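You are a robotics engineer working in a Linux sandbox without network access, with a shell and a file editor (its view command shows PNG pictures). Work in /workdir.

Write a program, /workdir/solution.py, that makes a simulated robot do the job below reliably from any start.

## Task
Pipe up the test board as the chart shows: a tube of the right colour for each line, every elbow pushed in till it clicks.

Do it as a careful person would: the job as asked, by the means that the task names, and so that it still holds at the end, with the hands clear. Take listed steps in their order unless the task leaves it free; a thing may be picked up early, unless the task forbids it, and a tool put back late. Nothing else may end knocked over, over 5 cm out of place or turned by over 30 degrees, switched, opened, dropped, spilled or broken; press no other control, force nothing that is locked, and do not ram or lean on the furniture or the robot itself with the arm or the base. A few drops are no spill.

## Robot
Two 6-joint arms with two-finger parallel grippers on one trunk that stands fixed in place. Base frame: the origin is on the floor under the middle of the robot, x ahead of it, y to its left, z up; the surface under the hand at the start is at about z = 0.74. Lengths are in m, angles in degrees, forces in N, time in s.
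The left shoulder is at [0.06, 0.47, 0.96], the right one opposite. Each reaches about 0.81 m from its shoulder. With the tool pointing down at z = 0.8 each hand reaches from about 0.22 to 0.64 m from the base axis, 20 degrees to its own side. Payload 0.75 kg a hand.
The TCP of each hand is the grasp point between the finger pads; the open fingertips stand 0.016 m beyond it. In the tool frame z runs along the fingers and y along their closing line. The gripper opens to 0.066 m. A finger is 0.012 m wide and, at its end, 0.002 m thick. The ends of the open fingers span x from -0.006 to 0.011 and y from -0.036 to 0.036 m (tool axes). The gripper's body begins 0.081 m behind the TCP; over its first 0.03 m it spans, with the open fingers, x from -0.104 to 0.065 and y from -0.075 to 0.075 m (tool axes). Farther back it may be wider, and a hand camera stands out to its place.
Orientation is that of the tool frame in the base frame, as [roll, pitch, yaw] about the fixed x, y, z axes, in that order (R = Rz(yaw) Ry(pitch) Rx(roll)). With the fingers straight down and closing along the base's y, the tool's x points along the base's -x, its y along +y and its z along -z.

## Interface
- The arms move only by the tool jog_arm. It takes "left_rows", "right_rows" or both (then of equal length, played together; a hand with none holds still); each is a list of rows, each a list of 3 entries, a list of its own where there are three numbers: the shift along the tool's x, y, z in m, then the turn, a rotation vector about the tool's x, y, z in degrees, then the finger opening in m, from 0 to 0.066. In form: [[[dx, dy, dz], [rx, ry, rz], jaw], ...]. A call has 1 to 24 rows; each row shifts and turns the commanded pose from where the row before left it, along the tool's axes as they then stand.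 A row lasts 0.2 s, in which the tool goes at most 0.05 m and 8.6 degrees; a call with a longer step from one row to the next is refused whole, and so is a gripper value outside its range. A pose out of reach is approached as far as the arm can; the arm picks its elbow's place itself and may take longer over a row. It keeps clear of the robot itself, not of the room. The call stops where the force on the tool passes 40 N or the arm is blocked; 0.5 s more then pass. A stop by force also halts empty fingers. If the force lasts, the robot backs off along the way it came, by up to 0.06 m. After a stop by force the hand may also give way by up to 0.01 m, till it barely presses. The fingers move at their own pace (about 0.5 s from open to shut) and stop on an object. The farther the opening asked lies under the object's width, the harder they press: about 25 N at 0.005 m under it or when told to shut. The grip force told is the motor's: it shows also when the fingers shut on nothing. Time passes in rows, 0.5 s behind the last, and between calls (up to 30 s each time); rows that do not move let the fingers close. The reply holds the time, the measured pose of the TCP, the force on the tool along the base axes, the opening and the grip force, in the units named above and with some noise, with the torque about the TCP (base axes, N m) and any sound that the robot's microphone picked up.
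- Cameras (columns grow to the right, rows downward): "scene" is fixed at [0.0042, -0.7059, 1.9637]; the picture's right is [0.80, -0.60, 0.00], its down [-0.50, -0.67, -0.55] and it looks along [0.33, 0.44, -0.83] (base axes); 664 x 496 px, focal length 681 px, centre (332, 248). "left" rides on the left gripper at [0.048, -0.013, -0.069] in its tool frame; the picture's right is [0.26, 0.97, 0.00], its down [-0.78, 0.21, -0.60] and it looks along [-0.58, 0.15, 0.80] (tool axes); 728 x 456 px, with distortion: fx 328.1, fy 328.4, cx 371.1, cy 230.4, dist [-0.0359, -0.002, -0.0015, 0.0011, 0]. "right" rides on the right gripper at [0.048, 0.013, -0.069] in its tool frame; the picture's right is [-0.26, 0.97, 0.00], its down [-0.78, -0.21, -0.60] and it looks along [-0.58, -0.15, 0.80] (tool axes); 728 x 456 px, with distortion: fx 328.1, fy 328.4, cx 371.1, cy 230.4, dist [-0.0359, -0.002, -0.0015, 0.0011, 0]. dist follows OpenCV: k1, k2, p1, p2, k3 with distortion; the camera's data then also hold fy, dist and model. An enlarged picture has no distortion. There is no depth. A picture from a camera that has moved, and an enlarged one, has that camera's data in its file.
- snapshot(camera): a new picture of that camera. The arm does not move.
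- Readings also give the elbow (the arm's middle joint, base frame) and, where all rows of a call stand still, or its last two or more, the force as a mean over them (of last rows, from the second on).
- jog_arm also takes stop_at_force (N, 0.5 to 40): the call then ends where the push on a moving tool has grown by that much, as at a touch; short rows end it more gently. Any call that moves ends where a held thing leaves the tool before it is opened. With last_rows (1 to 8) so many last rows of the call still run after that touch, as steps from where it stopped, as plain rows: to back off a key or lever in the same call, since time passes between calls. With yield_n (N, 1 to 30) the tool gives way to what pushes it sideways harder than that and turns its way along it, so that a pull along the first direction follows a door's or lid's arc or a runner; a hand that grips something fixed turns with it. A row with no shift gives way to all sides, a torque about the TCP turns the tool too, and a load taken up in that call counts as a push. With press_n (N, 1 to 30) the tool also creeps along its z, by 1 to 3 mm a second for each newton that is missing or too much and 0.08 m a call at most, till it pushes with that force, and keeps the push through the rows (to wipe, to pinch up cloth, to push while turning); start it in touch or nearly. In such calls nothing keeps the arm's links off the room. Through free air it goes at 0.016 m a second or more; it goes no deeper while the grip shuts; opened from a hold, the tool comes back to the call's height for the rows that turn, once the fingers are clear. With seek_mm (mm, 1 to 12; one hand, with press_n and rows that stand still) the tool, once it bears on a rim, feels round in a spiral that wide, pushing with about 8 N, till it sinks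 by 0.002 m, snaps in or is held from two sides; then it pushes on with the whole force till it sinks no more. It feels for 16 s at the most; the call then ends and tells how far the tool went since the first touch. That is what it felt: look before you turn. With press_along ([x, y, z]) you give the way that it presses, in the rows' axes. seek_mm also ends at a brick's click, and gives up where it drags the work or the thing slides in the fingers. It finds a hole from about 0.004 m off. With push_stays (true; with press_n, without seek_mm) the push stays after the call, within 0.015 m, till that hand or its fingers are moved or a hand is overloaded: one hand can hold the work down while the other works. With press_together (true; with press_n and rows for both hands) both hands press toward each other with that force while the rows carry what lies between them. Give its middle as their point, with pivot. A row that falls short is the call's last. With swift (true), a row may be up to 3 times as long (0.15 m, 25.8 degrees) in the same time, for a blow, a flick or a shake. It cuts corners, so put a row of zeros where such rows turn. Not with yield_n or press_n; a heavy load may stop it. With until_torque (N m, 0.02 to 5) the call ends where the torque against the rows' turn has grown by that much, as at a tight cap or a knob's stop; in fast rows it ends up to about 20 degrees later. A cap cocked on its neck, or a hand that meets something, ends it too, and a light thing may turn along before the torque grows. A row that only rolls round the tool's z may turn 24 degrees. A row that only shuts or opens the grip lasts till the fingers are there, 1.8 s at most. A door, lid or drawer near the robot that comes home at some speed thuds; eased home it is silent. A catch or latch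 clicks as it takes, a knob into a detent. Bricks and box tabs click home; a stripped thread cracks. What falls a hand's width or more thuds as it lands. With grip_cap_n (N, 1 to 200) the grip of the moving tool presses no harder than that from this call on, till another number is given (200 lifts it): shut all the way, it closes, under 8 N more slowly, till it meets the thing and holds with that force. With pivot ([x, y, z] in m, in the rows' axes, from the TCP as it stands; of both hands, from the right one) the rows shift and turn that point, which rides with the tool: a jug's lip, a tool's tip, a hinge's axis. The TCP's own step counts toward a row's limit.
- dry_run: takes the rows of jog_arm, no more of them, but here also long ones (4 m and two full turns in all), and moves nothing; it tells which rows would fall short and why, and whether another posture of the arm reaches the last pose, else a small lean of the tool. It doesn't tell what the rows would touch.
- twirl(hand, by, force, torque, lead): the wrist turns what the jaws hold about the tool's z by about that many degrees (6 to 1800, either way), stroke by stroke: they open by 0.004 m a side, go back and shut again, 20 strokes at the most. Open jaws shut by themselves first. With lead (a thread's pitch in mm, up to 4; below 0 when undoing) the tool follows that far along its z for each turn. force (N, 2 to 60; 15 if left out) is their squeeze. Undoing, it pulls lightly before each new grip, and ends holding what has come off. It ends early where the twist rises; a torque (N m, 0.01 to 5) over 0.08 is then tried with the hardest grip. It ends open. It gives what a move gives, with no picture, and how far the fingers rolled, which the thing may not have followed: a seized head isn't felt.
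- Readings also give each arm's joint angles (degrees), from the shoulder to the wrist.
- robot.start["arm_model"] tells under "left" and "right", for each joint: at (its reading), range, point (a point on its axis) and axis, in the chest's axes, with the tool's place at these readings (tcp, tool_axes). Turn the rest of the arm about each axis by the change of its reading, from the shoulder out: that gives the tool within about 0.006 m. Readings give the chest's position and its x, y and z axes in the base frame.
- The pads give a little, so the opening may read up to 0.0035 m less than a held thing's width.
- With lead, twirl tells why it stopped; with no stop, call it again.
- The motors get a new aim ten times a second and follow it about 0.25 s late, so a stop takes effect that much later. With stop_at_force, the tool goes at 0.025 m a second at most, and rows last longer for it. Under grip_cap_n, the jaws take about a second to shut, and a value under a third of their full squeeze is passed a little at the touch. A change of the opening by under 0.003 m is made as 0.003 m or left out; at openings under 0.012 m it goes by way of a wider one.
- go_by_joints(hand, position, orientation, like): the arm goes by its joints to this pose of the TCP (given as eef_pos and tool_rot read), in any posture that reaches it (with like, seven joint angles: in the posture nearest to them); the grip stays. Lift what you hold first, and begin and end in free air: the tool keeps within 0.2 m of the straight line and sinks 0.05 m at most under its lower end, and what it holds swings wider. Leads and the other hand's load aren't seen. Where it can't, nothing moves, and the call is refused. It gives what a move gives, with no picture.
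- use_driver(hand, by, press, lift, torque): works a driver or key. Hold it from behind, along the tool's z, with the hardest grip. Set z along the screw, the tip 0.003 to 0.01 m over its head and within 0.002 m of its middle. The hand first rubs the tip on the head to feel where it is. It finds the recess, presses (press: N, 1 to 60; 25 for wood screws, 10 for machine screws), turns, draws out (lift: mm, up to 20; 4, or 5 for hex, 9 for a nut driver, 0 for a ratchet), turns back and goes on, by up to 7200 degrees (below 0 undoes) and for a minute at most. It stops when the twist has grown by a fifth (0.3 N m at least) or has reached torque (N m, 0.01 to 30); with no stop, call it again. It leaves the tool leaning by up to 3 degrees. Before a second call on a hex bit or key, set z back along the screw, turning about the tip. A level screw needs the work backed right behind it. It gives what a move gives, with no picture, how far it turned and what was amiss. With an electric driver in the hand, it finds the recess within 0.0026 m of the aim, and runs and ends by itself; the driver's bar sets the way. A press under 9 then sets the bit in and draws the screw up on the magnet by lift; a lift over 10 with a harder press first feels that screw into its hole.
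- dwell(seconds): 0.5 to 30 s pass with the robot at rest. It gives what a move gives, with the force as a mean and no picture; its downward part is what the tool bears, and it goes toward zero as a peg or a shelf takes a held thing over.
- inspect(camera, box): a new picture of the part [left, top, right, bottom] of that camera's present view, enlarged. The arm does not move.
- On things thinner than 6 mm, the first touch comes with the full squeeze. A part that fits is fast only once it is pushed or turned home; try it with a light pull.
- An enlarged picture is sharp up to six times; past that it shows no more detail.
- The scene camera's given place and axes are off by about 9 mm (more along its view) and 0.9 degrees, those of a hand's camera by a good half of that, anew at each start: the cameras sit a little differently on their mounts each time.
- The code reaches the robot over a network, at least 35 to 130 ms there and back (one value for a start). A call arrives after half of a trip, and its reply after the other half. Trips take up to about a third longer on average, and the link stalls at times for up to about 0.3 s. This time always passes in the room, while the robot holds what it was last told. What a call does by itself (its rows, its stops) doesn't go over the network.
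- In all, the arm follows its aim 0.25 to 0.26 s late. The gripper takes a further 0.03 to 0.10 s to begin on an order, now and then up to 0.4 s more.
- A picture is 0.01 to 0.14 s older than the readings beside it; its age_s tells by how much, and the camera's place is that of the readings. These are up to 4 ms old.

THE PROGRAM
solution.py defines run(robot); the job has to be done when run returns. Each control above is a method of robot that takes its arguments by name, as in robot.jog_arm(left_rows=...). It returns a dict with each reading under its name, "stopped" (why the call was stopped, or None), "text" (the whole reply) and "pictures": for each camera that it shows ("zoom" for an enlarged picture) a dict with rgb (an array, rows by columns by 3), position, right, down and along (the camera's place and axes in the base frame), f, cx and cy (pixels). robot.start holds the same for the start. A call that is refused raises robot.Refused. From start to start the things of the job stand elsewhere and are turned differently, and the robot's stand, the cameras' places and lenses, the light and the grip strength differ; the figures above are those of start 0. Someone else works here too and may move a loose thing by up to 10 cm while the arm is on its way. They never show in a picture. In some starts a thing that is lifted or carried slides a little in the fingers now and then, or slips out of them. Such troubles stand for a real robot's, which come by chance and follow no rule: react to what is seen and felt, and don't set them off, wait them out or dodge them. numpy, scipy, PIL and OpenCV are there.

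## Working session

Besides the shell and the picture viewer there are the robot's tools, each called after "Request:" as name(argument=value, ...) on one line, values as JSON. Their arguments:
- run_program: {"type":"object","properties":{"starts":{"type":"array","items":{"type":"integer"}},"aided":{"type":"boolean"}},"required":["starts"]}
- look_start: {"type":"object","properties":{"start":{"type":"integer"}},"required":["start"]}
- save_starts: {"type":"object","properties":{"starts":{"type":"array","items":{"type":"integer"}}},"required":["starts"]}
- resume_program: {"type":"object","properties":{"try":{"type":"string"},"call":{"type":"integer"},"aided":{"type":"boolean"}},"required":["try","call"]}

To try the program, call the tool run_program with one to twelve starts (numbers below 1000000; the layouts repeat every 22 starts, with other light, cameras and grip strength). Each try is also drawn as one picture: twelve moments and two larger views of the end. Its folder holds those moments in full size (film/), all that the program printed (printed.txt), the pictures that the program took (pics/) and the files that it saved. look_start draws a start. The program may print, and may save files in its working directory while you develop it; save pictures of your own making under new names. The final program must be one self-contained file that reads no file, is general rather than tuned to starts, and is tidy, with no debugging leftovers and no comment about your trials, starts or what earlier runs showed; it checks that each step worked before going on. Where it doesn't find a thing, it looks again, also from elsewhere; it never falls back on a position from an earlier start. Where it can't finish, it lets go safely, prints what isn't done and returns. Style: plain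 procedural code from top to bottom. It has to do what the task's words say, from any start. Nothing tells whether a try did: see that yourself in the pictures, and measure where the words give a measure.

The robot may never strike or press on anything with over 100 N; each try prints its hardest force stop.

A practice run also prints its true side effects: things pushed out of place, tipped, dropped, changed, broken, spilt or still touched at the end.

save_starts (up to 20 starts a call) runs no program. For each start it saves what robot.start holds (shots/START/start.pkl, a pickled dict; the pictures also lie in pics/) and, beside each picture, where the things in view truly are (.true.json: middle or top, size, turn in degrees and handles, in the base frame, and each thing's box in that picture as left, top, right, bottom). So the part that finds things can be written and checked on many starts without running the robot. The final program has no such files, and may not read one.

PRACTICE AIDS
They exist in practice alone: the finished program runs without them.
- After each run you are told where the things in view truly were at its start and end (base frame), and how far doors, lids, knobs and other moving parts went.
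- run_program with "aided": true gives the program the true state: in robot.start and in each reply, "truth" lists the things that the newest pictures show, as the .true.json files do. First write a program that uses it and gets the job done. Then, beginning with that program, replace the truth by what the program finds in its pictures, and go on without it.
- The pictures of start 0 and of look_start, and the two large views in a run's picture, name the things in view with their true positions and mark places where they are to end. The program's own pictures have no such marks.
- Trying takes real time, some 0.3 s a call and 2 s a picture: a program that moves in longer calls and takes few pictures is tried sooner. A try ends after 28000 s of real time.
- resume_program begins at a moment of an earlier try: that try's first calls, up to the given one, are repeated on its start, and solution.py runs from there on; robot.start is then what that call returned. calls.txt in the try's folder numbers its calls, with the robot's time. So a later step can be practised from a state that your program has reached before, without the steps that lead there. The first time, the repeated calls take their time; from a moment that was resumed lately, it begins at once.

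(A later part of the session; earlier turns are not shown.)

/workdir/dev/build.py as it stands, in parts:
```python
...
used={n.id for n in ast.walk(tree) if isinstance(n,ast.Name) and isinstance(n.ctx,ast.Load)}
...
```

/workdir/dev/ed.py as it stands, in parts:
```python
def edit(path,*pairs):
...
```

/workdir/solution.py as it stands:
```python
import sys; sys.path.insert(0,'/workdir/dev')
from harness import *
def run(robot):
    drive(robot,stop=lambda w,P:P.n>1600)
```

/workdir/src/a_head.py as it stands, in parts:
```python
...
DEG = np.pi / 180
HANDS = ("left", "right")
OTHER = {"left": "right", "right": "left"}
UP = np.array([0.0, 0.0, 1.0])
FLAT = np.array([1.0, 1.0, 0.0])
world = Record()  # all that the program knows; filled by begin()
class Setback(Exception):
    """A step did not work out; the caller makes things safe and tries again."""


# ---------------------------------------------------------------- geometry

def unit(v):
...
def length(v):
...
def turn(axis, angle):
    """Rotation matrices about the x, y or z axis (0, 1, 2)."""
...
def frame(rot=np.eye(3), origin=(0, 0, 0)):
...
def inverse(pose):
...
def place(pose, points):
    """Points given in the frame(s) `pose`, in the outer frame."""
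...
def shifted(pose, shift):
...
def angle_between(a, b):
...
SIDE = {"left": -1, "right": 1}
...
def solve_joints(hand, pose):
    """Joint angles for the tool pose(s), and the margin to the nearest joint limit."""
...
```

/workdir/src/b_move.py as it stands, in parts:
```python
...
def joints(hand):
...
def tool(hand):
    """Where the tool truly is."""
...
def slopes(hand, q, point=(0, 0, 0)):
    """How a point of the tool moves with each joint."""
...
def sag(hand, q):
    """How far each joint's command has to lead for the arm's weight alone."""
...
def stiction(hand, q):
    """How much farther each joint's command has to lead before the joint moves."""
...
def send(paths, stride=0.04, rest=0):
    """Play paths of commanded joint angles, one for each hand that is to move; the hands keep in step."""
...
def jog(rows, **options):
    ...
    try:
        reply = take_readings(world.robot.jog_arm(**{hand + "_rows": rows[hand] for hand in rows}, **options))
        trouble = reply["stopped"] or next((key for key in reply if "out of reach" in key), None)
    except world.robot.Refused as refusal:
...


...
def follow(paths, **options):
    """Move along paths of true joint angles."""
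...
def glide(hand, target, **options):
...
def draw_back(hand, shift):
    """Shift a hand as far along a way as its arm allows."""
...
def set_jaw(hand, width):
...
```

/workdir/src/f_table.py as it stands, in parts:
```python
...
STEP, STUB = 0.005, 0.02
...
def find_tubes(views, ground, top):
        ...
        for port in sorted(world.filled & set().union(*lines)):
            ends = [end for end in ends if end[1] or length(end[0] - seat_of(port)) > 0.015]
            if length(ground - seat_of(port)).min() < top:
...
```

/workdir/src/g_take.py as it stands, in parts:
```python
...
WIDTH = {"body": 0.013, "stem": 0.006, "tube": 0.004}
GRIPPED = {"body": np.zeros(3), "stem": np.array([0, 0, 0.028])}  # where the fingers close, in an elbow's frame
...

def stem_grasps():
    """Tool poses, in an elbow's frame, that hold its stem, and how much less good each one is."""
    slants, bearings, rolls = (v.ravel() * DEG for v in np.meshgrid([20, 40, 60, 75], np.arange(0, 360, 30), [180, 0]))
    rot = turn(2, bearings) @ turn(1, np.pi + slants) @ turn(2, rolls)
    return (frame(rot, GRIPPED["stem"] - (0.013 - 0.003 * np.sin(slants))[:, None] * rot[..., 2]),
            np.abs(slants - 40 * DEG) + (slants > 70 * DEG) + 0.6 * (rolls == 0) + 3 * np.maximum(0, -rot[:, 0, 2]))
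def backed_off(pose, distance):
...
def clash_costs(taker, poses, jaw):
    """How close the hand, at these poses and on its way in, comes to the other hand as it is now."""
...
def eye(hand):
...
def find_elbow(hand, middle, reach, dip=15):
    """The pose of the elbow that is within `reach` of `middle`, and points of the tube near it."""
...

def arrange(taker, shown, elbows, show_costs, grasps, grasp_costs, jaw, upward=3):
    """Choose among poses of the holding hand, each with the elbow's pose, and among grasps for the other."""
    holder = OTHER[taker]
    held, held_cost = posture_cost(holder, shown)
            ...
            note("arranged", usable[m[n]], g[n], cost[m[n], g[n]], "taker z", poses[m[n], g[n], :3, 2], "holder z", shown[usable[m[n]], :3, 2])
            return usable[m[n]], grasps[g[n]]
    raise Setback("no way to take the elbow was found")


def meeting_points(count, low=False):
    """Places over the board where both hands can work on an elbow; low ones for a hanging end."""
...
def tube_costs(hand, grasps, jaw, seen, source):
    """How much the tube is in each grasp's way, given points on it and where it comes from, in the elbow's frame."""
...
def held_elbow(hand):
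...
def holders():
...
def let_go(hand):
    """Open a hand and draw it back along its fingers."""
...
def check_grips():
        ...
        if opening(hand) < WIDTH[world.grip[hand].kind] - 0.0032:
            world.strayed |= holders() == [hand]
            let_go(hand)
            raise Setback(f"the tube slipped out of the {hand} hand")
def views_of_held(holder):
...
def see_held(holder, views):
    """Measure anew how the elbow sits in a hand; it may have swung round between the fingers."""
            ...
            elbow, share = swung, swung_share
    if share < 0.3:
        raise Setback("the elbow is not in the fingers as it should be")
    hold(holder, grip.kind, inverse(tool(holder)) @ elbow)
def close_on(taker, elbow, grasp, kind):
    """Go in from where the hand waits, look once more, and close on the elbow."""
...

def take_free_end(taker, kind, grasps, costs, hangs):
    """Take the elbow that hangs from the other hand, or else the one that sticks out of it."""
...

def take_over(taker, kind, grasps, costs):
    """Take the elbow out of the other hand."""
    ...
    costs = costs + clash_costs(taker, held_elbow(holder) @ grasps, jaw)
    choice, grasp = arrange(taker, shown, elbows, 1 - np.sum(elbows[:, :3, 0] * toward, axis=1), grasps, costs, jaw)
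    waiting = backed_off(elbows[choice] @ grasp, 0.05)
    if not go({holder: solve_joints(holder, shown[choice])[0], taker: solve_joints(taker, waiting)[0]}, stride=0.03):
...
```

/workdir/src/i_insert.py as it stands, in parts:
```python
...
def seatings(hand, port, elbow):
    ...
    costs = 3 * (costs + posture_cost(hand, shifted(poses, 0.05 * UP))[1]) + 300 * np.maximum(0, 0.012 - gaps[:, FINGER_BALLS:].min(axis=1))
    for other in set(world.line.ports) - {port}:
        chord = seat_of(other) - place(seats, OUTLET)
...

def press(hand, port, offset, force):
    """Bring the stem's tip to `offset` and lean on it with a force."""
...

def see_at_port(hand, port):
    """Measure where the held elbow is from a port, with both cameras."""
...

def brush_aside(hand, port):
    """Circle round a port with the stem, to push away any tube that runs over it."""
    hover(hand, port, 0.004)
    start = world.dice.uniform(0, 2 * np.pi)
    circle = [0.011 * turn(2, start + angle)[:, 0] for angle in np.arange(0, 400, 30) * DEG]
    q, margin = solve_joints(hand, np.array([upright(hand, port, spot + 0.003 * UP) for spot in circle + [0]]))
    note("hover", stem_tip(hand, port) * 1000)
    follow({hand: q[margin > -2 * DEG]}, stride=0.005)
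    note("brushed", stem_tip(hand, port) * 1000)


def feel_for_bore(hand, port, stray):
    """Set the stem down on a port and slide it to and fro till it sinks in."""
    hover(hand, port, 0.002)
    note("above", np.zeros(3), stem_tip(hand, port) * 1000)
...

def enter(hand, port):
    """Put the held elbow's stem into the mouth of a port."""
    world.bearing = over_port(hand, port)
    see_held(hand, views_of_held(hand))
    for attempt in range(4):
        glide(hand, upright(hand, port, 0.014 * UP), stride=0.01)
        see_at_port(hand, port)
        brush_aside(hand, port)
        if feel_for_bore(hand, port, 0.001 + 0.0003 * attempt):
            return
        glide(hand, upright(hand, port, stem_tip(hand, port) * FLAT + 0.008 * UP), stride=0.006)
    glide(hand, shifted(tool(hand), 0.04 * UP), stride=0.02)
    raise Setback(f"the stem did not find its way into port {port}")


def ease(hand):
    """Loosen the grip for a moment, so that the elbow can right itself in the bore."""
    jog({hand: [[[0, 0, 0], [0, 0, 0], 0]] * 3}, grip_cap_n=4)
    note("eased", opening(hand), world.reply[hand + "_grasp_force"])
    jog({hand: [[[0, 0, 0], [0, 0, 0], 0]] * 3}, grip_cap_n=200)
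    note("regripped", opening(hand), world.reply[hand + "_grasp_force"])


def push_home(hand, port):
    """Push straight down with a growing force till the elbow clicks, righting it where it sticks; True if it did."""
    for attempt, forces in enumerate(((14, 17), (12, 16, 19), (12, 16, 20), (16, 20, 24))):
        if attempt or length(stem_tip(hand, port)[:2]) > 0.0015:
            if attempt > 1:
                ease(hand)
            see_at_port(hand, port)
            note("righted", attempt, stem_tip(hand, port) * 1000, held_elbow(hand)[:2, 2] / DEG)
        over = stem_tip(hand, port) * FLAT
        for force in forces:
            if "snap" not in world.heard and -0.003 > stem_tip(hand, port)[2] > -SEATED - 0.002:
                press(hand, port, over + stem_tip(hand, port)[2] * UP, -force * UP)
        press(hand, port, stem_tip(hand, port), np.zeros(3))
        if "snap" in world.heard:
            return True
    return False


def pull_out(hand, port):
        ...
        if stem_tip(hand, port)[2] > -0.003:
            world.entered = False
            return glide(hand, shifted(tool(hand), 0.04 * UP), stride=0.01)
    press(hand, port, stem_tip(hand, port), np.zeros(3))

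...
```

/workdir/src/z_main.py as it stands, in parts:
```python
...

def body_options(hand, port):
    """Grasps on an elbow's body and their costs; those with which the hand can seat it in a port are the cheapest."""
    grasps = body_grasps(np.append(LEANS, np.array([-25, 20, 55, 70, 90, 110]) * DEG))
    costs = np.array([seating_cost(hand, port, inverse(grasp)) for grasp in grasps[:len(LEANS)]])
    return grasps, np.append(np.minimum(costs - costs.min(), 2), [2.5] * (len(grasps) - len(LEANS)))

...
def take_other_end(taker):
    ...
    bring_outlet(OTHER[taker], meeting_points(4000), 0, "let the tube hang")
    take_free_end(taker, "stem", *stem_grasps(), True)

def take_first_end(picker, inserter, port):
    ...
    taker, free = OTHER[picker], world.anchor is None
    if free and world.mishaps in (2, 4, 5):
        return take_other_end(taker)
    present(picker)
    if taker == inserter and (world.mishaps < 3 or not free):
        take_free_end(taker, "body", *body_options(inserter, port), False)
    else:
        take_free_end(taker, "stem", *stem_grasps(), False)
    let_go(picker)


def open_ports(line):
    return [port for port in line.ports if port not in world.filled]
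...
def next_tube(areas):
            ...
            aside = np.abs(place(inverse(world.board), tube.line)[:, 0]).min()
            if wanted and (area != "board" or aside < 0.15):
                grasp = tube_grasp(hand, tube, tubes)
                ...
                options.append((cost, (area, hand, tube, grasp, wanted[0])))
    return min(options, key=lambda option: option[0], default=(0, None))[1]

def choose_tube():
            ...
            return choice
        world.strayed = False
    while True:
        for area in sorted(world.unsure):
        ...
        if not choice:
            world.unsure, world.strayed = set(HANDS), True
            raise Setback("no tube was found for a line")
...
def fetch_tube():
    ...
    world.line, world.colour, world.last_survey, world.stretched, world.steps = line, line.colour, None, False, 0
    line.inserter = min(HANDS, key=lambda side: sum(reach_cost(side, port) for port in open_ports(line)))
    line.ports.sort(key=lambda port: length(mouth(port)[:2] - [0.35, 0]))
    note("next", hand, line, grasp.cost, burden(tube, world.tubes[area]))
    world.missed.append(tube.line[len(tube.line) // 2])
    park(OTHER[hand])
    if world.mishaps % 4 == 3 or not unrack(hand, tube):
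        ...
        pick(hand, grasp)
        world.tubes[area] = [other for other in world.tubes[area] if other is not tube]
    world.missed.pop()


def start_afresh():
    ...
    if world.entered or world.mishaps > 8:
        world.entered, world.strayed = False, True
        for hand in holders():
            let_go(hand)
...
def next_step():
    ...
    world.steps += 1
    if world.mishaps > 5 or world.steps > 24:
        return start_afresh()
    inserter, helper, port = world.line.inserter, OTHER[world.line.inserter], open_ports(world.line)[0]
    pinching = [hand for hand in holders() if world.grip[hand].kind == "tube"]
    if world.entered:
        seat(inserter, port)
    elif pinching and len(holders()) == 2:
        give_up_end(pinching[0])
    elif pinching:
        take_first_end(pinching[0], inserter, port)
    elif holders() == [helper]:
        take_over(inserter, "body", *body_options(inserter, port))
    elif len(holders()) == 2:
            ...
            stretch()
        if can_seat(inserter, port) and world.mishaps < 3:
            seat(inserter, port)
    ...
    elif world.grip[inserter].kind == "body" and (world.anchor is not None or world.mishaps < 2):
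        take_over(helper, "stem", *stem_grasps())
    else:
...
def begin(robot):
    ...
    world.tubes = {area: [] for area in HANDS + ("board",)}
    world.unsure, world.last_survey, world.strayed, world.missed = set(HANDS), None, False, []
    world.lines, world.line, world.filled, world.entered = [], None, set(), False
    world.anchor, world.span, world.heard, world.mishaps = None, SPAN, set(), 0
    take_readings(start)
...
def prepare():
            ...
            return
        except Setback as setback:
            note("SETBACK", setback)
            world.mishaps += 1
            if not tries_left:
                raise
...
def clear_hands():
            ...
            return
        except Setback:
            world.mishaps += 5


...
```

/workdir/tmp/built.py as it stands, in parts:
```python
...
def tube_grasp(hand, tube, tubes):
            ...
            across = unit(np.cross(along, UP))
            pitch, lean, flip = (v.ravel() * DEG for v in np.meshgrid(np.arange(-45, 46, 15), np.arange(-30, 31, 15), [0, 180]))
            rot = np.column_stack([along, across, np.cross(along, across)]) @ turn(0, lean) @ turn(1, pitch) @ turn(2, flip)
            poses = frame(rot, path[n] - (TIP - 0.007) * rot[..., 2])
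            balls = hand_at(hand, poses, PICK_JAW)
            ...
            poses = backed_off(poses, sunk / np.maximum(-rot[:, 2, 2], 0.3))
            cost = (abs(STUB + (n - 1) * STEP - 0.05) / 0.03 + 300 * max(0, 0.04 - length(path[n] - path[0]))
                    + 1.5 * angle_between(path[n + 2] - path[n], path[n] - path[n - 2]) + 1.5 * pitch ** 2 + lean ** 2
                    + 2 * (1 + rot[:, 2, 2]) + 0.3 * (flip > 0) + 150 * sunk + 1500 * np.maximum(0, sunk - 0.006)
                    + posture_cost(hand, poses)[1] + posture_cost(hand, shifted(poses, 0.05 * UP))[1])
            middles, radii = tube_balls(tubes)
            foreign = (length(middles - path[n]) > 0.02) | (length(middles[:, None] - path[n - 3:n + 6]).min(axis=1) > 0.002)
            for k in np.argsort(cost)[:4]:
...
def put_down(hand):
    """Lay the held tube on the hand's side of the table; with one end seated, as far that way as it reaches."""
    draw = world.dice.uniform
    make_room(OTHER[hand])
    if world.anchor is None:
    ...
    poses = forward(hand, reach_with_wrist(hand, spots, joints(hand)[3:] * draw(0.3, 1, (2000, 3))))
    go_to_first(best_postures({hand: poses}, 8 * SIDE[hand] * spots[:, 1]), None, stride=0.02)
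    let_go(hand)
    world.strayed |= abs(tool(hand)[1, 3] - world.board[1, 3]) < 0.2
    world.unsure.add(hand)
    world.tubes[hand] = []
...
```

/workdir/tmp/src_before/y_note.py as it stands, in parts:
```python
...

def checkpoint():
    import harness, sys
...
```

View /workdir/tmp/a.png

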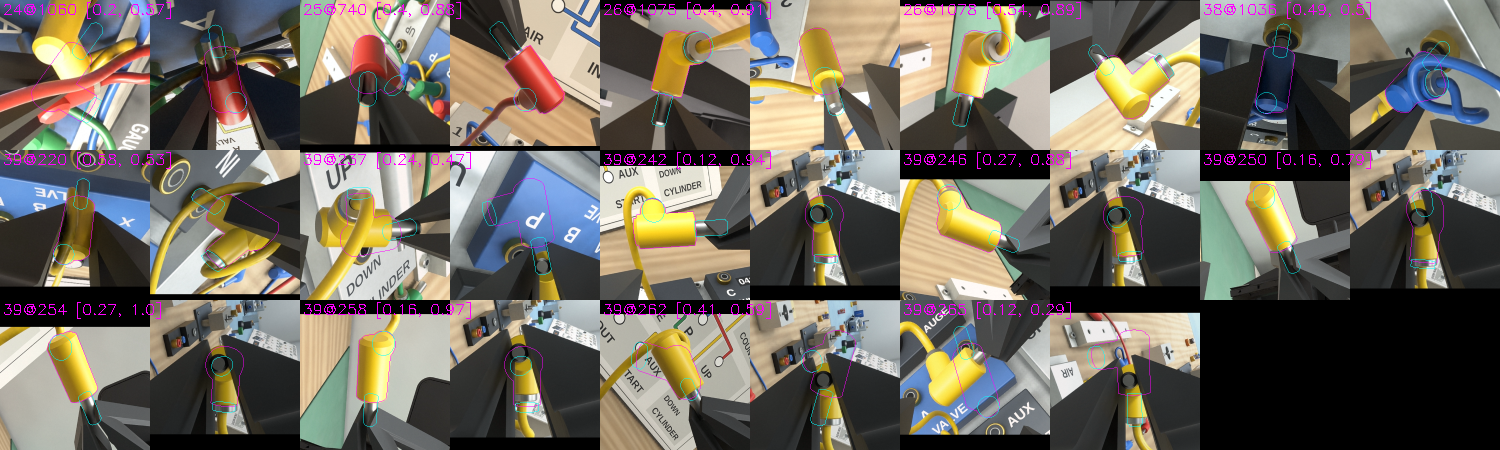

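```bash
cd /workdir; cat > tmp/e.py <<'E'
from ed import edit
edit('g_take.py',
("""    if share < 0.3:
        raise Setback("the elbow is not in the fingers""","""    if share < (0.5 - 0.05 * world.mishaps if grip.kind == "stem" else 0.3):
        raise Setback("the elbow is not in the fingers"""),
("""            world.strayed |= holders() == [hand]
""","""            if holders() == [hand]:
                world.strayed.add(world.colour)
"""),
("""def arrange(taker, shown, elbows, show_costs, grasps, grasp_costs, jaw, upward=3):
    \"\"\"Choose among poses of the holding hand, each with the elbow's pose, and among grasps for the other.\"\"\"
""","""def arrange(taker, shown, elbows, show_costs, grasps, grasp_costs, jaw, upward=3):
    \"\"\"Choose among poses of the holding hand, each with the elbow's pose, and among grasps for the other; or None.\"\"\"
"""),
("""            return usable[m[n]], grasps[g[n]]
    raise Setback("no way to take the elbow was found")
""","""            return usable[m[n]], grasps[g[n]]
"""),
(("def take_free_end(","def take_over("),'''def take_free_end(taker, options, hangs):
    """Take the elbow that hangs from the other hand, or else the one that sticks out of it.

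    Each option is a kind of grip with its grasps and their costs; the first that can be done is used."""
    holder = OTHER[taker]
    limp = hangs or world.grip[holder].spent > 0.065
    for _ in range(4):
        check_grips()
        elbow, tube = find_elbow(taker, *free_end(holder, hangs))
        now, source = tool(holder), outlet(holder, joints(holder))
        swivel, lean = turn(2, world.dice.uniform(-np.pi, np.pi, 4000)), world.dice.normal(0, [0.4, 0.4, 0], (4000, 3))
        spots = meeting_points(4000, hangs) - (limp and not hangs) * 0.05 * UP
        lean *= 0.4 if limp and not hangs else 1
        swivel[0], lean[0], spots[0] = np.eye(3), 0, elbow[:3, 3]
        turned = swivel @ Rotation.from_rotvec(lean).as_matrix()
        carried = swivel if limp else turned
        shown = frame(turned @ now[:3, :3], spots - carried @ (elbow[:3, 3] - now[:3, 3]))
        elbows = frame(carried @ elbow[:3, :3], spots)
        if hangs:
            world.hanging = elbow[:3, 3] - source
        for kind, grasps, costs in options:
            jaw = WIDTH[kind] + 0.022
            costs = (costs + tube_costs(taker, grasps, jaw, place(inverse(elbow), tube), place(inverse(elbow), source))
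                     + clash_costs(taker, elbow @ grasps, jaw))
            plan = arrange(taker, shown, elbows, np.append(-1.5, length(lean[1:])), grasps, costs, jaw, 0.5 if hangs else 3)
            if plan:
                break
        else:
            raise Setback("no way to take the elbow was found")
        choice, grasp = plan
        if choice == 0:
            set_jaw(taker, jaw)
            travel(taker, backed_off(elbow @ grasp, 0.05))
            return close_on(taker, elbow, grasp, kind)
        make_room(taker)
        travel(holder, shown[choice], stride=0.02)
        if hangs:
            world.hanging = elbows[choice, :3, 3] - outlet(holder, joints(holder))
    raise Setback("the elbow does not hang as needed")


'''),
("""    choice, grasp = arrange(taker, shown, elbows, 1 - np.sum(elbows[:, :3, 0] * toward, axis=1), grasps, costs, jaw)
""","""    plan = arrange(taker, shown, elbows, 1 - np.sum(elbows[:, :3, 0] * toward, axis=1), grasps, costs, jaw)
    if not plan:
        raise Setback("no way to pass the elbow on was found")
    choice, grasp = plan
"""),
("""    return (frame(rot, GRIPPED["stem"] -""","""    return ("stem", frame(rot, GRIPPED["stem"] -"""),
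('''def stem_grasps():
    """Tool poses, in an elbow's frame, that hold its stem, and how much less good each one is."""''',
'''def stem_option():
    """The grip on an elbow's stem: its name, tool poses in the elbow's frame, and how much less good each one is."""'''))
edit('h_pick.py',
("""            pitch, lean, flip = (v.ravel() * DEG for v in np.meshgrid(np.arange(-45, 46, 15), np.arange(-30, 31, 15), [0, 180]))
""","""            pitch, lean, flip, aside = (v.ravel() for v in np.meshgrid(np.arange(-45, 46, 15) * DEG, np.arange(-30, 31, 15) * DEG,
                                                                       [0, np.pi], [0, -0.005, 0.005]))
"""),
("""path[n] - (TIP - 0.007) * rot[..., 2])""","""path[n] + aside[:, None] * across - (TIP - 0.007) * rot[..., 2])"""),
("""            cost = (abs(STUB + (n - 1) * STEP - 0.05) / 0.03 + 300""","""            cost = (abs(STUB + (n - 1) * STEP - 0.045) / (0.012 if tube.ports else 0.025) + 150 * np.abs(aside) + 300"""),
("""                    + posture_cost(hand, poses)[1] + posture_cost(hand, shifted(poses, 0.05 * UP))[1])
""","""                    + posture_cost(hand, poses)[1] + posture_cost(hand, shifted(poses, 0.05 * UP))[1]
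                    + sum(1.5 * (length(path[n] - spot) < 0.012) for spot in world.missed))
"""),
("""    except Setback:
        world.strayed = True
""","""    except Setback:
        world.strayed.add(world.colour)
"""),
('''    """Lay the held tube on the hand's side of the table; with one end seated, as far that way as it reaches."""
    draw = world.dice.uniform
''','''    """Lay the held tube on the hand's side of the table; with one end seated, toward the hand that is to seat the other."""
    draw, side = world.dice.uniform, hand if world.anchor is None else world.line.inserter
'''),
("8 * SIDE[hand] * spots[:, 1])","8 * SIDE[side] * spots[:, 1])"),
("""    world.strayed |= abs(tool(hand)[1, 3] - world.board[1, 3]) < 0.2
""","""    if abs(tool(hand)[1, 3] - world.board[1, 3]) < 0.2:
        world.strayed.add(world.colour)
"""))
edit('f_table.py',("length(end[0] - seat_of(port)) > 0.015]","length(end[0] - seat_of(port)) > 0.018]"))
edit('i_insert.py',
("    for other in set(world.line.ports) - {port}:","    for other in (other for line in world.lines if port in line.ports for other in line.ports if other != port):"),
(("def press(","def see_at_port("),'''def bear(hand, pose, force):
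    """Bring the tool to a pose and have the held elbow's stem bear there with a force."""
    q, further = (solve_joints(hand, shifted(pose, way * unit(force)))[0] for way in (0, 0.002))
    flex = slopes(hand, q, place(world.grip[hand].elbow, STEM_TIP)) @ force / STIFFNESS
    lead = stiction(hand, q) * np.clip((further - joints(hand)) / (0.15 * DEG), -1, 1) * np.any(force)
    send({hand: (q - world.offset[hand] + sag(hand, q) + lead + flex)[None]}, stride=0.004, rest=1)
    check_grips()


def press(hand, port, offset, force):
    """Hold the elbow upright with the stem's tip at `offset` from a port's mouth, and push with a force."""
    bear(hand, upright(hand, port, offset), force)
    note("press", offset * 1000, force, "tip", stem_tip(hand, port) * 1000, world.reply[hand + "_ft_force"])


'''),
(("def brush_aside(","def feel_for_bore("),'''def brush_aside(hand, port):
    """Circle round a port with the stem, to push away any tube that runs over it; wider on later visits."""
    hover(hand, port, 0.004)
    ways = turn(2, world.dice.uniform(0, 2 * np.pi) + np.arange(0, 400, 30) * DEG)[:, :, 0]
    wide = (world.visits[port] > 1) & (room_distance(mouth(port) + 0.018 * ways + 0.003 * UP) > 0.005)
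    spots = np.where(wide, 0.018, 0.011)[:, None] * ways + 0.003 * UP
    spots = np.vstack([spots, spots[-1] + 0.004 * UP, 0.006 * UP])
    q, margin = solve_joints(hand, np.array([upright(hand, port, spot) for spot in spots]))
    note("hover", stem_tip(hand, port) * 1000)
    follow({hand: q[margin > -2 * DEG]}, stride=0.006)
    note("brushed", stem_tip(hand, port) * 1000)


'''),
(("def enter(",None),'''def enter(hand, port):
    """Put the held elbow's stem into the mouth of a port; True if it went in."""
    world.bearing = over_port(hand, port)
    see_held(hand, views_of_held(hand))
    world.entered = True
    world.visits[port] += 1
    for attempt in range(3):
        glide(hand, upright(hand, port, 0.014 * UP), stride=0.01)
        see_at_port(hand, port)
        brush_aside(hand, port)
        if feel_for_bore(hand, port, 0.001 + 0.0004 * attempt):
            return True
        if not lift_off(hand, port):
            break
    return False


def is_in_bore(hand, port):
    tip = stem_tip(hand, port)
    return -SEATED - 0.0015 < tip[2] < -0.002 and length(tip[:2]) < 0.005 and angle_between(held_elbow(hand)[:3, 2], -UP) < 11 * DEG


def push_home(hand, port):
    """Push straight down with a growing force till the elbow clicks; where it sticks, look and right it."""
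    for attempt, forces in enumerate(((14, 17), (12, 16, 20), (16, 20, 24))[:2 + (world.visits[port] > 2)]):
        if attempt or length(stem_tip(hand, port)[:2]) > 0.0015:
            see_at_port(hand, port)
            note("righted", attempt, stem_tip(hand, port) * 1000, held_elbow(hand)[:2, 2] / DEG)
        over = stem_tip(hand, port) * FLAT
        for force in forces:
            if "snap" in world.heard or not is_in_bore(hand, port):
                return
            press(hand, port, over + stem_tip(hand, port)[2] * UP, -force * UP)
        if "snap" in world.heard:
            return
        bear(hand, tool(hand), 0 * UP)


def lift_off(hand, port):
    """Draw the held elbow straight up till its stem is clear of a port; False if it sticks."""
    for force in (5, 8, 11, 14, 17, 20):
        if stem_tip(hand, port)[2] < 0.002:
            bear(hand, tool(hand), force * UP)
            note("pull", force, stem_tip(hand, port) * 1000)
    return stem_tip(hand, port)[2] > 0


def release(hand):
    """Let go of an elbow that is in a port, and lift the hand off it."""
    if world.grip[hand]:
        bear(hand, tool(hand), 0 * UP)
    world.grip[hand] = None
    set_jaw(hand, 0.026)
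    draw_back(hand, 0.05 * UP)


def back_out(hand, port):
    """Take an elbow that has not clicked away from its port; where it sticks, leave it to be gripped anew."""
    if lift_off(hand, port):
        world.entered = False
        draw_back(hand, 0.035 * UP)
    else:
        release(hand)


def take_again(hand, port):
    """Take an elbow again that may have been left standing in its port."""
    try:
        elbow, tube = find_elbow(hand, seat_of(port), 0.015, 40)
    except Setback:
        world.entered = False
        raise
    if elbow[2, 2] > -0.95 or length(place(elbow, STEM_TIP) - mouth(port)) > 0.016:
        world.entered = False
        raise Setback(f"the elbow has come out of port {port}")
    world.bearing = np.arctan2(elbow[1, 0], elbow[0, 0])
    take_standing(hand, elbow, tube)


def seat(hand, port):
    """Put the held elbow into a port, push it home and let go of it; or go on with that where it broke off."""
    if not world.entered:
        world.heard.discard("snap")
        if enter(hand, port):
            push_home(hand, port)
    elif not world.grip[hand] and "snap" not in world.heard:
        take_again(hand, port)
        push_home(hand, port)
    if "snap" not in world.heard:
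        back_out(hand, port)
        raise Setback(f"the elbow did not click into port {port}")
    release(hand)
    world.filled.add(port)
    world.entered = False
    world.anchor = None if world.filled.issuperset(world.line.ports) else seat_of(port)
'''))
edit('z_main.py',
('''def body_options(hand, port):
    """Grasps on an elbow's body and their costs; those with which the hand can seat it in a port are the cheapest."""''',
'''def body_option(hand, port):
    """The grip on an elbow's body; the grasps with which the hand can seat it in a port are the cheapest."""'''),
("    return grasps, np.append(np.minimum","    return \"body\", grasps, np.append(np.minimum"),
("""take_free_end(taker, "stem", *stem_grasps(), True)""","""take_free_end(taker, [stem_option()], True)"""),
(("    if free and world.mishaps in (2, 4, 5):","def open_ports("),'''    if free and world.mishaps in (2, 4, 5):
        return take_other_end(taker)
    options = [body_option(inserter, port)] if taker == inserter and (world.mishaps < 3 or not free) else []
    present(picker)
    take_free_end(taker, options + [stem_option()] * (free or taker != inserter), False)
    let_go(picker)


'''),
(("            if wanted and (area != ","    return min(options"),'''            if wanted and (area != "board" or tube.ports or aside < 0.15 and tube.colour in world.strayed):
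                grasp = tube_grasp(hand, tube, tubes)
                cost = (min(grasp.cost, 50) + 4 * burden(tube, tubes) + max(0, -tube.score - 5) + 0.5 * lines.index(wanted[0])
                        + sum(length(tube.line - spot).min() < 0.01 for spot in world.missed))
                if area == "board":
                    cost += min(reach_cost(hand, open_ports(wanted[0])[0]), 6) if tube.ports else 30 * aside
                options.append((cost, (area, hand, tube, grasp, wanted[0])))
'''),
("        world.strayed = False\n","        world.strayed = set()\n"),
("world.unsure, world.strayed = set(HANDS), True","world.unsure, world.strayed = set(HANDS), set(COLOURS)"),
("""key=lambda side: sum(reach_cost(side, port) for port in open_ports(line)))""","""key=lambda side: sum(reach_cost(side, port) for port in open_ports(line))
                        - 3 * (side == hand and bool(tube.ports)))"""),
("""    world.missed.append(tube.line[len(tube.line) // 2])
""","""    world.missed.append(grasp.path[grasp.at] if np.isfinite(grasp.cost) else tube.line[0])
"""),
("""        world.tubes[area] = [other for other in world.tubes[area] if other is not tube]
""","""        world.tubes[area] = [other for other in world.tubes[area] if other is not tube]
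        world.strayed.discard(line.colour)
"""),
("""        world.entered, world.strayed = False, True
""","""        world.entered = False
        world.strayed.add(world.colour)
"""),
("""    if world.mishaps > 5 or world.steps > 24:
        return start_afresh()
    inserter, helper, port = world.line.inserter, OTHER[world.line.inserter], open_ports(world.line)[0]
    pinching = [hand for hand in holders() if world.grip[hand].kind == "tube"]
    if world.entered:
        seat(inserter, port)
""","""    inserter, helper, port = world.line.inserter, OTHER[world.line.inserter], open_ports(world.line)[0]
    pinching = [hand for hand in holders() if world.grip[hand].kind == "tube"]
    if world.entered and (world.mishaps < 8 or "snap" in world.heard):
        seat(inserter, port)
    elif world.mishaps > (2 if pinching and world.anchor is not None else 5) or world.steps > 30:
        start_afresh()
"""),
("""take_over(inserter, "body", *body_options(inserter, port))""","""take_over(inserter, *body_option(inserter, port))"""),
("""take_over(helper, "stem", *stem_grasps())""","""take_over(helper, *stem_option())"""),
("if can_seat(inserter, port) and world.mishaps < 3:","if can_seat(inserter, port) and world.mishaps < 2:"),
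("set(HANDS), None, False, []","set(HANDS), None, set(), []"),
("""    world.anchor, world.span, world.heard""","""    world.visits = dict.fromkeys(PORTS, 0)
    world.anchor, world.span, world.heard"""),
("""        except Setback as setback:
            note("SETBACK", setback)
            world.mishaps += 1
            if not tries_left:""","""        except TROUBLES:
            note("SETBACK", trouble())
            world.mishaps += 1
            if not tries_left:"""),
("""        except Setback as setback:
            note("SETBACK", setback)
            world.mishaps += 1
            if world.mishaps > 12:""","""        except TROUBLES:
            note("SETBACK", trouble())
            world.mishaps += 1
            if world.mishaps > 20:"""),
("""        except Setback:
            world.mishaps += 5""","""        except TROUBLES:
            world.mishaps += 5"""),
("    except Setback as setback:\n        left","    except TROUBLES as setback:\n        left"))
edit('a_head.py',
('''    """A step did not work out; the caller makes things safe and tries again."""
''','''    """A step did not work out; the caller makes things safe and tries again."""


TROUBLES = Setback, ValueError, LookupError, cv2.error  # the others come of pictures that show nothing to go by
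'''))
edit('y_note.py',("def checkpoint():","""def trouble():
    import sys, traceback
    e = sys.exc_info()[1]
    return e if isinstance(e, Setback) else "CRASH " + traceback.format_exc()


def checkpoint():"""))
E
dev/py tmp/e.py; sed -i 's/^    trouble = reply/    trouble = reply/' src/b_move.py; python3 dev/build.py tmp/built.py; cat src/f_z_chart.py | sed -n 40,87p; cat dev/fake.py | head -80
```

```text
unused: set()
read_chart unused local {'error'}
2371 lines, longest 160
def line_costs(toll, cells):
    """For each two cells of a grid, the least toll of a line with few corners that joins them."""
    steps = [step for step in itertools.product((-1, 0, 1), repeat=2) if any(step)]
    cost = np.full((len(steps), len(cells)) + toll.shape, 1e4, np.float32)
    cost[:, np.arange(len(cells)), cells[:, 0], cells[:, 1]] = 0
    for _ in range(sum(toll.shape)):
        turned = cost.min(axis=0) + 3
        for n, step in enumerate(steps):
            onward = np.roll(np.minimum(cost[n], turned), step, axis=(1, 2)) + np.float32(np.hypot(*step) * toll)
            cost[n] = np.minimum(cost[n], onward)
    return cost.min(axis=0)[:, cells[:, 0], cells[:, 1]]


def read_lines(views):
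    """The lines of the chart: colour and the two ports of each."""
    grid, lines = lattice(0, (0.16, 0.12, 0), 0.002)[:, :, 0], []
    gaps = length(grid - CHART_POINTS[:, None, None])
    maps = [stack_maps(view, [np.clip(colour_strength(view, colour) / 0.4, 0, 1) for colour in COLOURS]) for view in views]
    paints = np.clip(2 * evidence(views, maps, place(world.chart, grid), 0.1)[0] - 0.4, 0, 1)
    leaving = np.array([paints[(gap > 0.008) & (gap < 0.013)].sum(axis=0) for gap in gaps])
    for number, colour in enumerate(COLOURS):
        ends = np.nonzero((leaving.argmax(axis=1) == number) & (leaving.max(axis=1) > 0.6))[0]
        if 0 < len(ends) <= 8 and len(ends) % 2 == 0:
            toll = 0.01 + (gaps[ends].min(axis=0) > 0.009) * (3 - paints[..., number] - 2 * paints.max(axis=2))
            costs = line_costs(toll, np.array([np.unravel_index(gaps[n].argmin(), toll.shape) for n in ends]))
            pairings = np.array(list(itertools.permutations(range(len(ends))))).reshape(-1, len(ends) // 2, 2)
            total = costs[pairings[..., 0], pairings[..., 1]].sum(axis=1)
            note(colour, np.unique(total.round(1))[:3], np.sort(leaving)[:, -1].min(), np.sort(leaving)[:, -2].max())
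            lines += [Record(colour=colour, put_down=0, ports=[list(PORTS)[ends[n]] for n in pair]) for pair in pairings[total.argmin()]]
    return lines


def read_chart():
    """Read the chart, by turns with each hand, till two readings agree; its circles also improve the calibration."""
    readings = []
    for hand in 3 * HANDS[::-1]:
        park(OTHER[hand])
        face = place(world.chart, lattice(0, (0.22, 0.12, 0), 0.04).reshape(-1, 3))
        views = look_over(hand, face, 7, 0.38, world.chart[:3, 2])
        if find_chart(views):
            lines = read_lines(views)
            error = fit_calibration()
            note("calibrated", error)
            reading = {(line.colour, *sorted(line.ports)) for line in lines}
            if reading in readings and sorted(port for line in lines for port in line.ports) == sorted(PORTS):
                return lines
            readings.append(reading)
    raise Setback("the chart could not be read")
"""Offline stand-in: the arms follow exactly, pictures are not taken."""
from harness import *
class Fake:
    n=0; steps=0; quiet=False
    def say(s,*a):
        if not s.quiet: print('    ',*a)
def offline(m,cp):
    restore(m,cp); w=m.world; w.robot=Fake(); w.span=m.SPAN
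    def follow(paths,**o):
        for h,p in paths.items(): w.read[h]=p[-1]-w.offset[h]
    def set_jaw(h,x): w.jaw[h]=x; w.reply[h+'_opening']=x
    m.follow=follow; m.set_jaw=set_jaw
    return w
def why(m,post,jaws={}):
    w=m.world; both={h:post.get(h,m.joints(h)) for h in m.HANDS}; out={}
    b={h:m.arm_balls(h,both[h],jaws.get(h)) for h in m.HANDS}
    out['arms']=m.ball_gaps(b['left'],b['right'])
    for h in m.HANDS: out['room'+h[0]]=m.room_gaps(b[h]); out['jm'+h[0]]=m.joint_margin(h,both[h])
    hs=[h for h in m.HANDS if w.grip[h]]; ends=[m.outlet(h,both[h]) for h in hs]
    if hs:
        hangs=len(ends)==1 and w.anchor is None
        if len(ends)==1: ends.append(ends[0]+w.hanging if hangs else w.anchor)
        sh=np.linspace(0,1,24); ch=ends[1]-ends[0]; tube=ends[0][...,None,:]+sh[:,None]*ch[...,None,:],0.004+0.015*sh*hangs
        for h in m.HANDS: out['tube'+h[0]]=m.ball_gaps(tube,b[h])
        for h,way in zip(hs,(1,-1)): out['cone'+h[0]]=np.sum(way*m.unit(ch)*m.forward(h,both[h])[...,:3,2],axis=-1)
        out['span']=m.room_gaps(tube) if hangs else m.length(ch)
    return out
def show(d): return ' '.join(f'{k}={float(np.min(v)):.3f}' for k,v in d.items())
```

```bash
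cd /workdir && ls && ls dev src && wc -l src/*.py && cat dev/full.sh && cat dev/harness.py
```

```text
dev
pics
runs
sheet.py
shots
solution.py
src
start0
tmp
dev:
P.pkl
__pycache__
armfit.py
armfit2.py
ba.py
boards.py
build.py
cnt.py
ctx.py
diag.py
draw.py
drift.py
ed.py
fake.py
feel.py
flex.py
flex2.py
full.sh
harness.py
kin.py
kins.py
last.sh
lead.py
multi.sh
near.py
notes.sh
obs.pkl
obs2.pkl
pics.py
plot.py
ports.py
presses.py
py
rec.py
res.sh
sagfit.py
short.py
state.py
sum.py
top.py
tr.py
tr2.py
vis.py
zooms.py

src:
a_head.py
b_move.py
b_room.py
c_camera.py
d_board.py
e_elbow.py
f_table.py
f_z_chart.py
g_take.py
h_pick.py
i_insert.py
y_note.py
z_main.py
   181 src/a_head.py
   184 src/b_move.py
   232 src/b_room.py
    97 src/c_camera.py
   155 src/d_board.py
   169 src/e_elbow.py
   161 src/f_table.py
    87 src/f_z_chart.py
   392 src/g_take.py
   230 src/h_pick.py
   250 src/i_insert.py
    34 src/y_note.py
   261 src/z_main.py
  2433 total
#!/bin/bash
cat > /workdir/solution.py <<EOT
import sys; sys.path.insert(0,'/workdir/dev')
from harness import *
def run(robot):
    drive(robot,stop=lambda w,P:${1:-False})
EOT
"""Dev helpers: load the parts into one module, log calls, keep checkpoints."""
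import glob, pickle, sys, time, types, traceback, os, copy
import numpy as np
np.set_printoptions(precision=4,suppress=True,linewidth=200)
def source(): return ''.join(open(f).read() for f in sorted(glob.glob('/workdir/src/*.py')))
def load(text=None):
    m=types.ModuleType('sol'); sys.modules['sol']=m
    if text is None:
        for f in sorted(glob.glob('/workdir/src/*.py')): exec(compile(open(f).read(),f,'exec'),m.__dict__)
    else: exec(compile(text,'program.py','exec'),m.__dict__)
    return m
class Proxy:
    def __init__(s,robot,base=0):
        s.robot=robot; s.start=robot.start; s.Refused=robot.Refused; s.n=base; s.f=open('log.txt','w',buffering=1); s.last=None; s.t=0; s.trace=(); s.stop=lambda:False; s.rec=open('rec.pkl','wb'); s.steps=0
    def say(s,*a): print(f'[{s.n} {s.t:.0f}s]',*a,file=s.f)
    def __getattr__(s,name):
        def call(**kw):
            r=getattr(s.robot,name)(**kw); s.n+=1; s.last=r; s.t=r.get('t',s.t)
            extra={k:v for k,v in r.items() if k not in('text','pictures','truth','t','taken') and v is not None and not k.startswith(('left_','right_','chest')) and 'allow a turn' not in k and 'times; it has' not in k and 'stops so far' not in k}
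            if extra: s.say('   reply:',extra)
            if name=='jog_arm':
                m=sys.modules['sol']; pickle.dump(dict(n=s.n,kw=kw,r={k:v for k,v in r.items() if k not in('pictures','truth','text')},cmd=dict(m.world.command)),s.rec); s.rec.flush()
            if s.trace and name not in('snapshot','inspect'):
                m=sys.modules['sol']
                for h in s.trace: s.say('  ',name,h,'pos',np.array(r[h+'_eef_pos']),'cmd',m.forward(h,m.world.command[h])[:3,3],'F',r[h+'_ft_force'],'M',r[h+'_moment'],'op',r[h+'_opening'],r[h+'_grasp_force'])
            return r
        return call
def save(m,name):
    w={k:v for k,v in m.world.__dict__.items() if k!='robot'}; w['calls']=m.world.robot.n
    pickle.dump(w,open(name,'wb'))
def restore(m,path,robot=None):
    w=pickle.load(open(path,'rb')); m.world.__dict__.update(dict(dice=np.random.default_rng(0),grip={'left':None,'right':None},anchor=None)); m.world.__dict__.update(dict(heard=set(),strayed=False,missed=[],entered=False,steps=0,line=None)); m.world.__dict__.update(w)
    W=m.world; W.__dict__.setdefault('adrift',set()); W.__dict__.setdefault('still',False); W.__dict__.setdefault('stubborn',set())
    if isinstance(W.chart,tuple): W.chart,W.chart_box=W.chart[0],W.chart[1:]
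    if hasattr(W,'tubes'):
        W.tubes.setdefault('board',[])
        for t in sum(W.tubes.values(),[]): t.__dict__.setdefault('ports',set())
    for l in getattr(W,'lines',[]): l.__dict__.setdefault('put_down',0)
    for g in W.grip.values():
        if g and not hasattr(g,'spent'): g.spent,g.way=(0.042,m.unit(g.outlet-g.stub)) if g.kind=='tube' else (0,g.elbow[:3,0])
    if robot is not None: m.world.robot=Proxy(robot,w['calls']); return m.world.robot
def drive(robot,cp=None,stop=None,after=None):
    """Run the parts from the start or from a checkpoint; the program text is kept in the try's folder."""
    open('program.py','w').write(source()); m=load(); t0=time.time()
    P=restore(m,cp,robot) if cp else Proxy(robot)
    if 100<=start_number()<200:
        K=['drop','dropa','half','down','halfa','long','downa']; k=2*start_number()%7; inject(m,K[k:]+K[:k])
    if stop: P.stop=lambda:stop(m.world,P)
    try:
        if cp: m.take_readings(robot.start); (after or (lambda m:m.work()))(m)
        else: m.run(P)
    except Exception as e:
        P.say(traceback.format_exc()); print('ended by',repr(e)[:200])
    save(m,'end.pkl'); print("filled",len(m.world.filled),'mishaps',m.world.mishaps,'calls',P.n,'real',round(time.time()-t0))
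def load_views(path):
    import cv2
    vs,elbow,colour=pickle.load(open(path,'rb'))
    return [types.SimpleNamespace(**dict(v,rgb=cv2.imdecode(v['rgb'],1))) for v in vs],elbow,colour
def auto(robot):
    """the newest checkpoint that goes with the moment resumed"""
    import re
    s=robot.start; best=None
    for d in sorted(glob.glob('/workdir/runs/*_start'+os.getcwd().split('_start')[-1].split('_')[0]))[::-1]:
        for f in glob.glob(d+'/cp*.pkl'):
            w=pickle.load(open(f,'rb'))
            gap=sum(np.abs(np.array(w['reply'][h+'_eef_pos'])-s[h+'_eef_pos']).sum() for h in('left','right'))+0.001*abs(w['reply']['t']-s['t'])
            if best is None or gap<best[0]-1e-9: best=gap,f
        if best and best[0]<0.003: break
    print('from',best); return best[1]
def start_number(): return int(os.getcwd().split('_start')[-1].split('_')[0].split('/')[0])
def inject(m,kinds):
    """dev only: one made-up fault for each tube, in turn"""
    w=m.world; step0,press0=m.next_step,m.press; S=dict(done=set())
    def kind():
        n=len(w.filled)//2
        return None if n in S['done'] else kinds[n%len(kinds)]
    def mark(): w.robot.say('FAULT',kind()); S['done'].add(len(w.filled)//2)
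    def slip(h): m.set_jaw(h,0.03); m.pause(1.0); m.set_jaw(h,0)
    def next_step():
        H=m.holders(); k=kind(); one=len(H)==1 and w.grip[H[0]].kind!='tube'
        if k=='drop' and one and w.anchor is None or k=='dropa' and one and w.anchor is not None and w.grip[H[0]].kind=='body': mark(); slip(H[0])
        if k=='down' and len(H)==2 or k=='downa' and one and w.anchor is not None: mark(); w.mishaps=6
        if k=='long' and len(H)==1 and not one: mark(); w.mishaps=2
        return step0()
    def press(hand,port,offset,force):
        press0(hand,port,offset,force)
        if force[2]==-12 and 'snap' not in w.heard and (kind()=='half' or kind()=='halfa' and w.anchor is not None):
            mark(); m.set_jaw(hand,0.026); m.glide(hand,m.shifted(m.tool(hand),0.04*m.UP)); m.set_jaw(hand,0); m.check_grips()
    m.next_step,m.press=next_step,press
```

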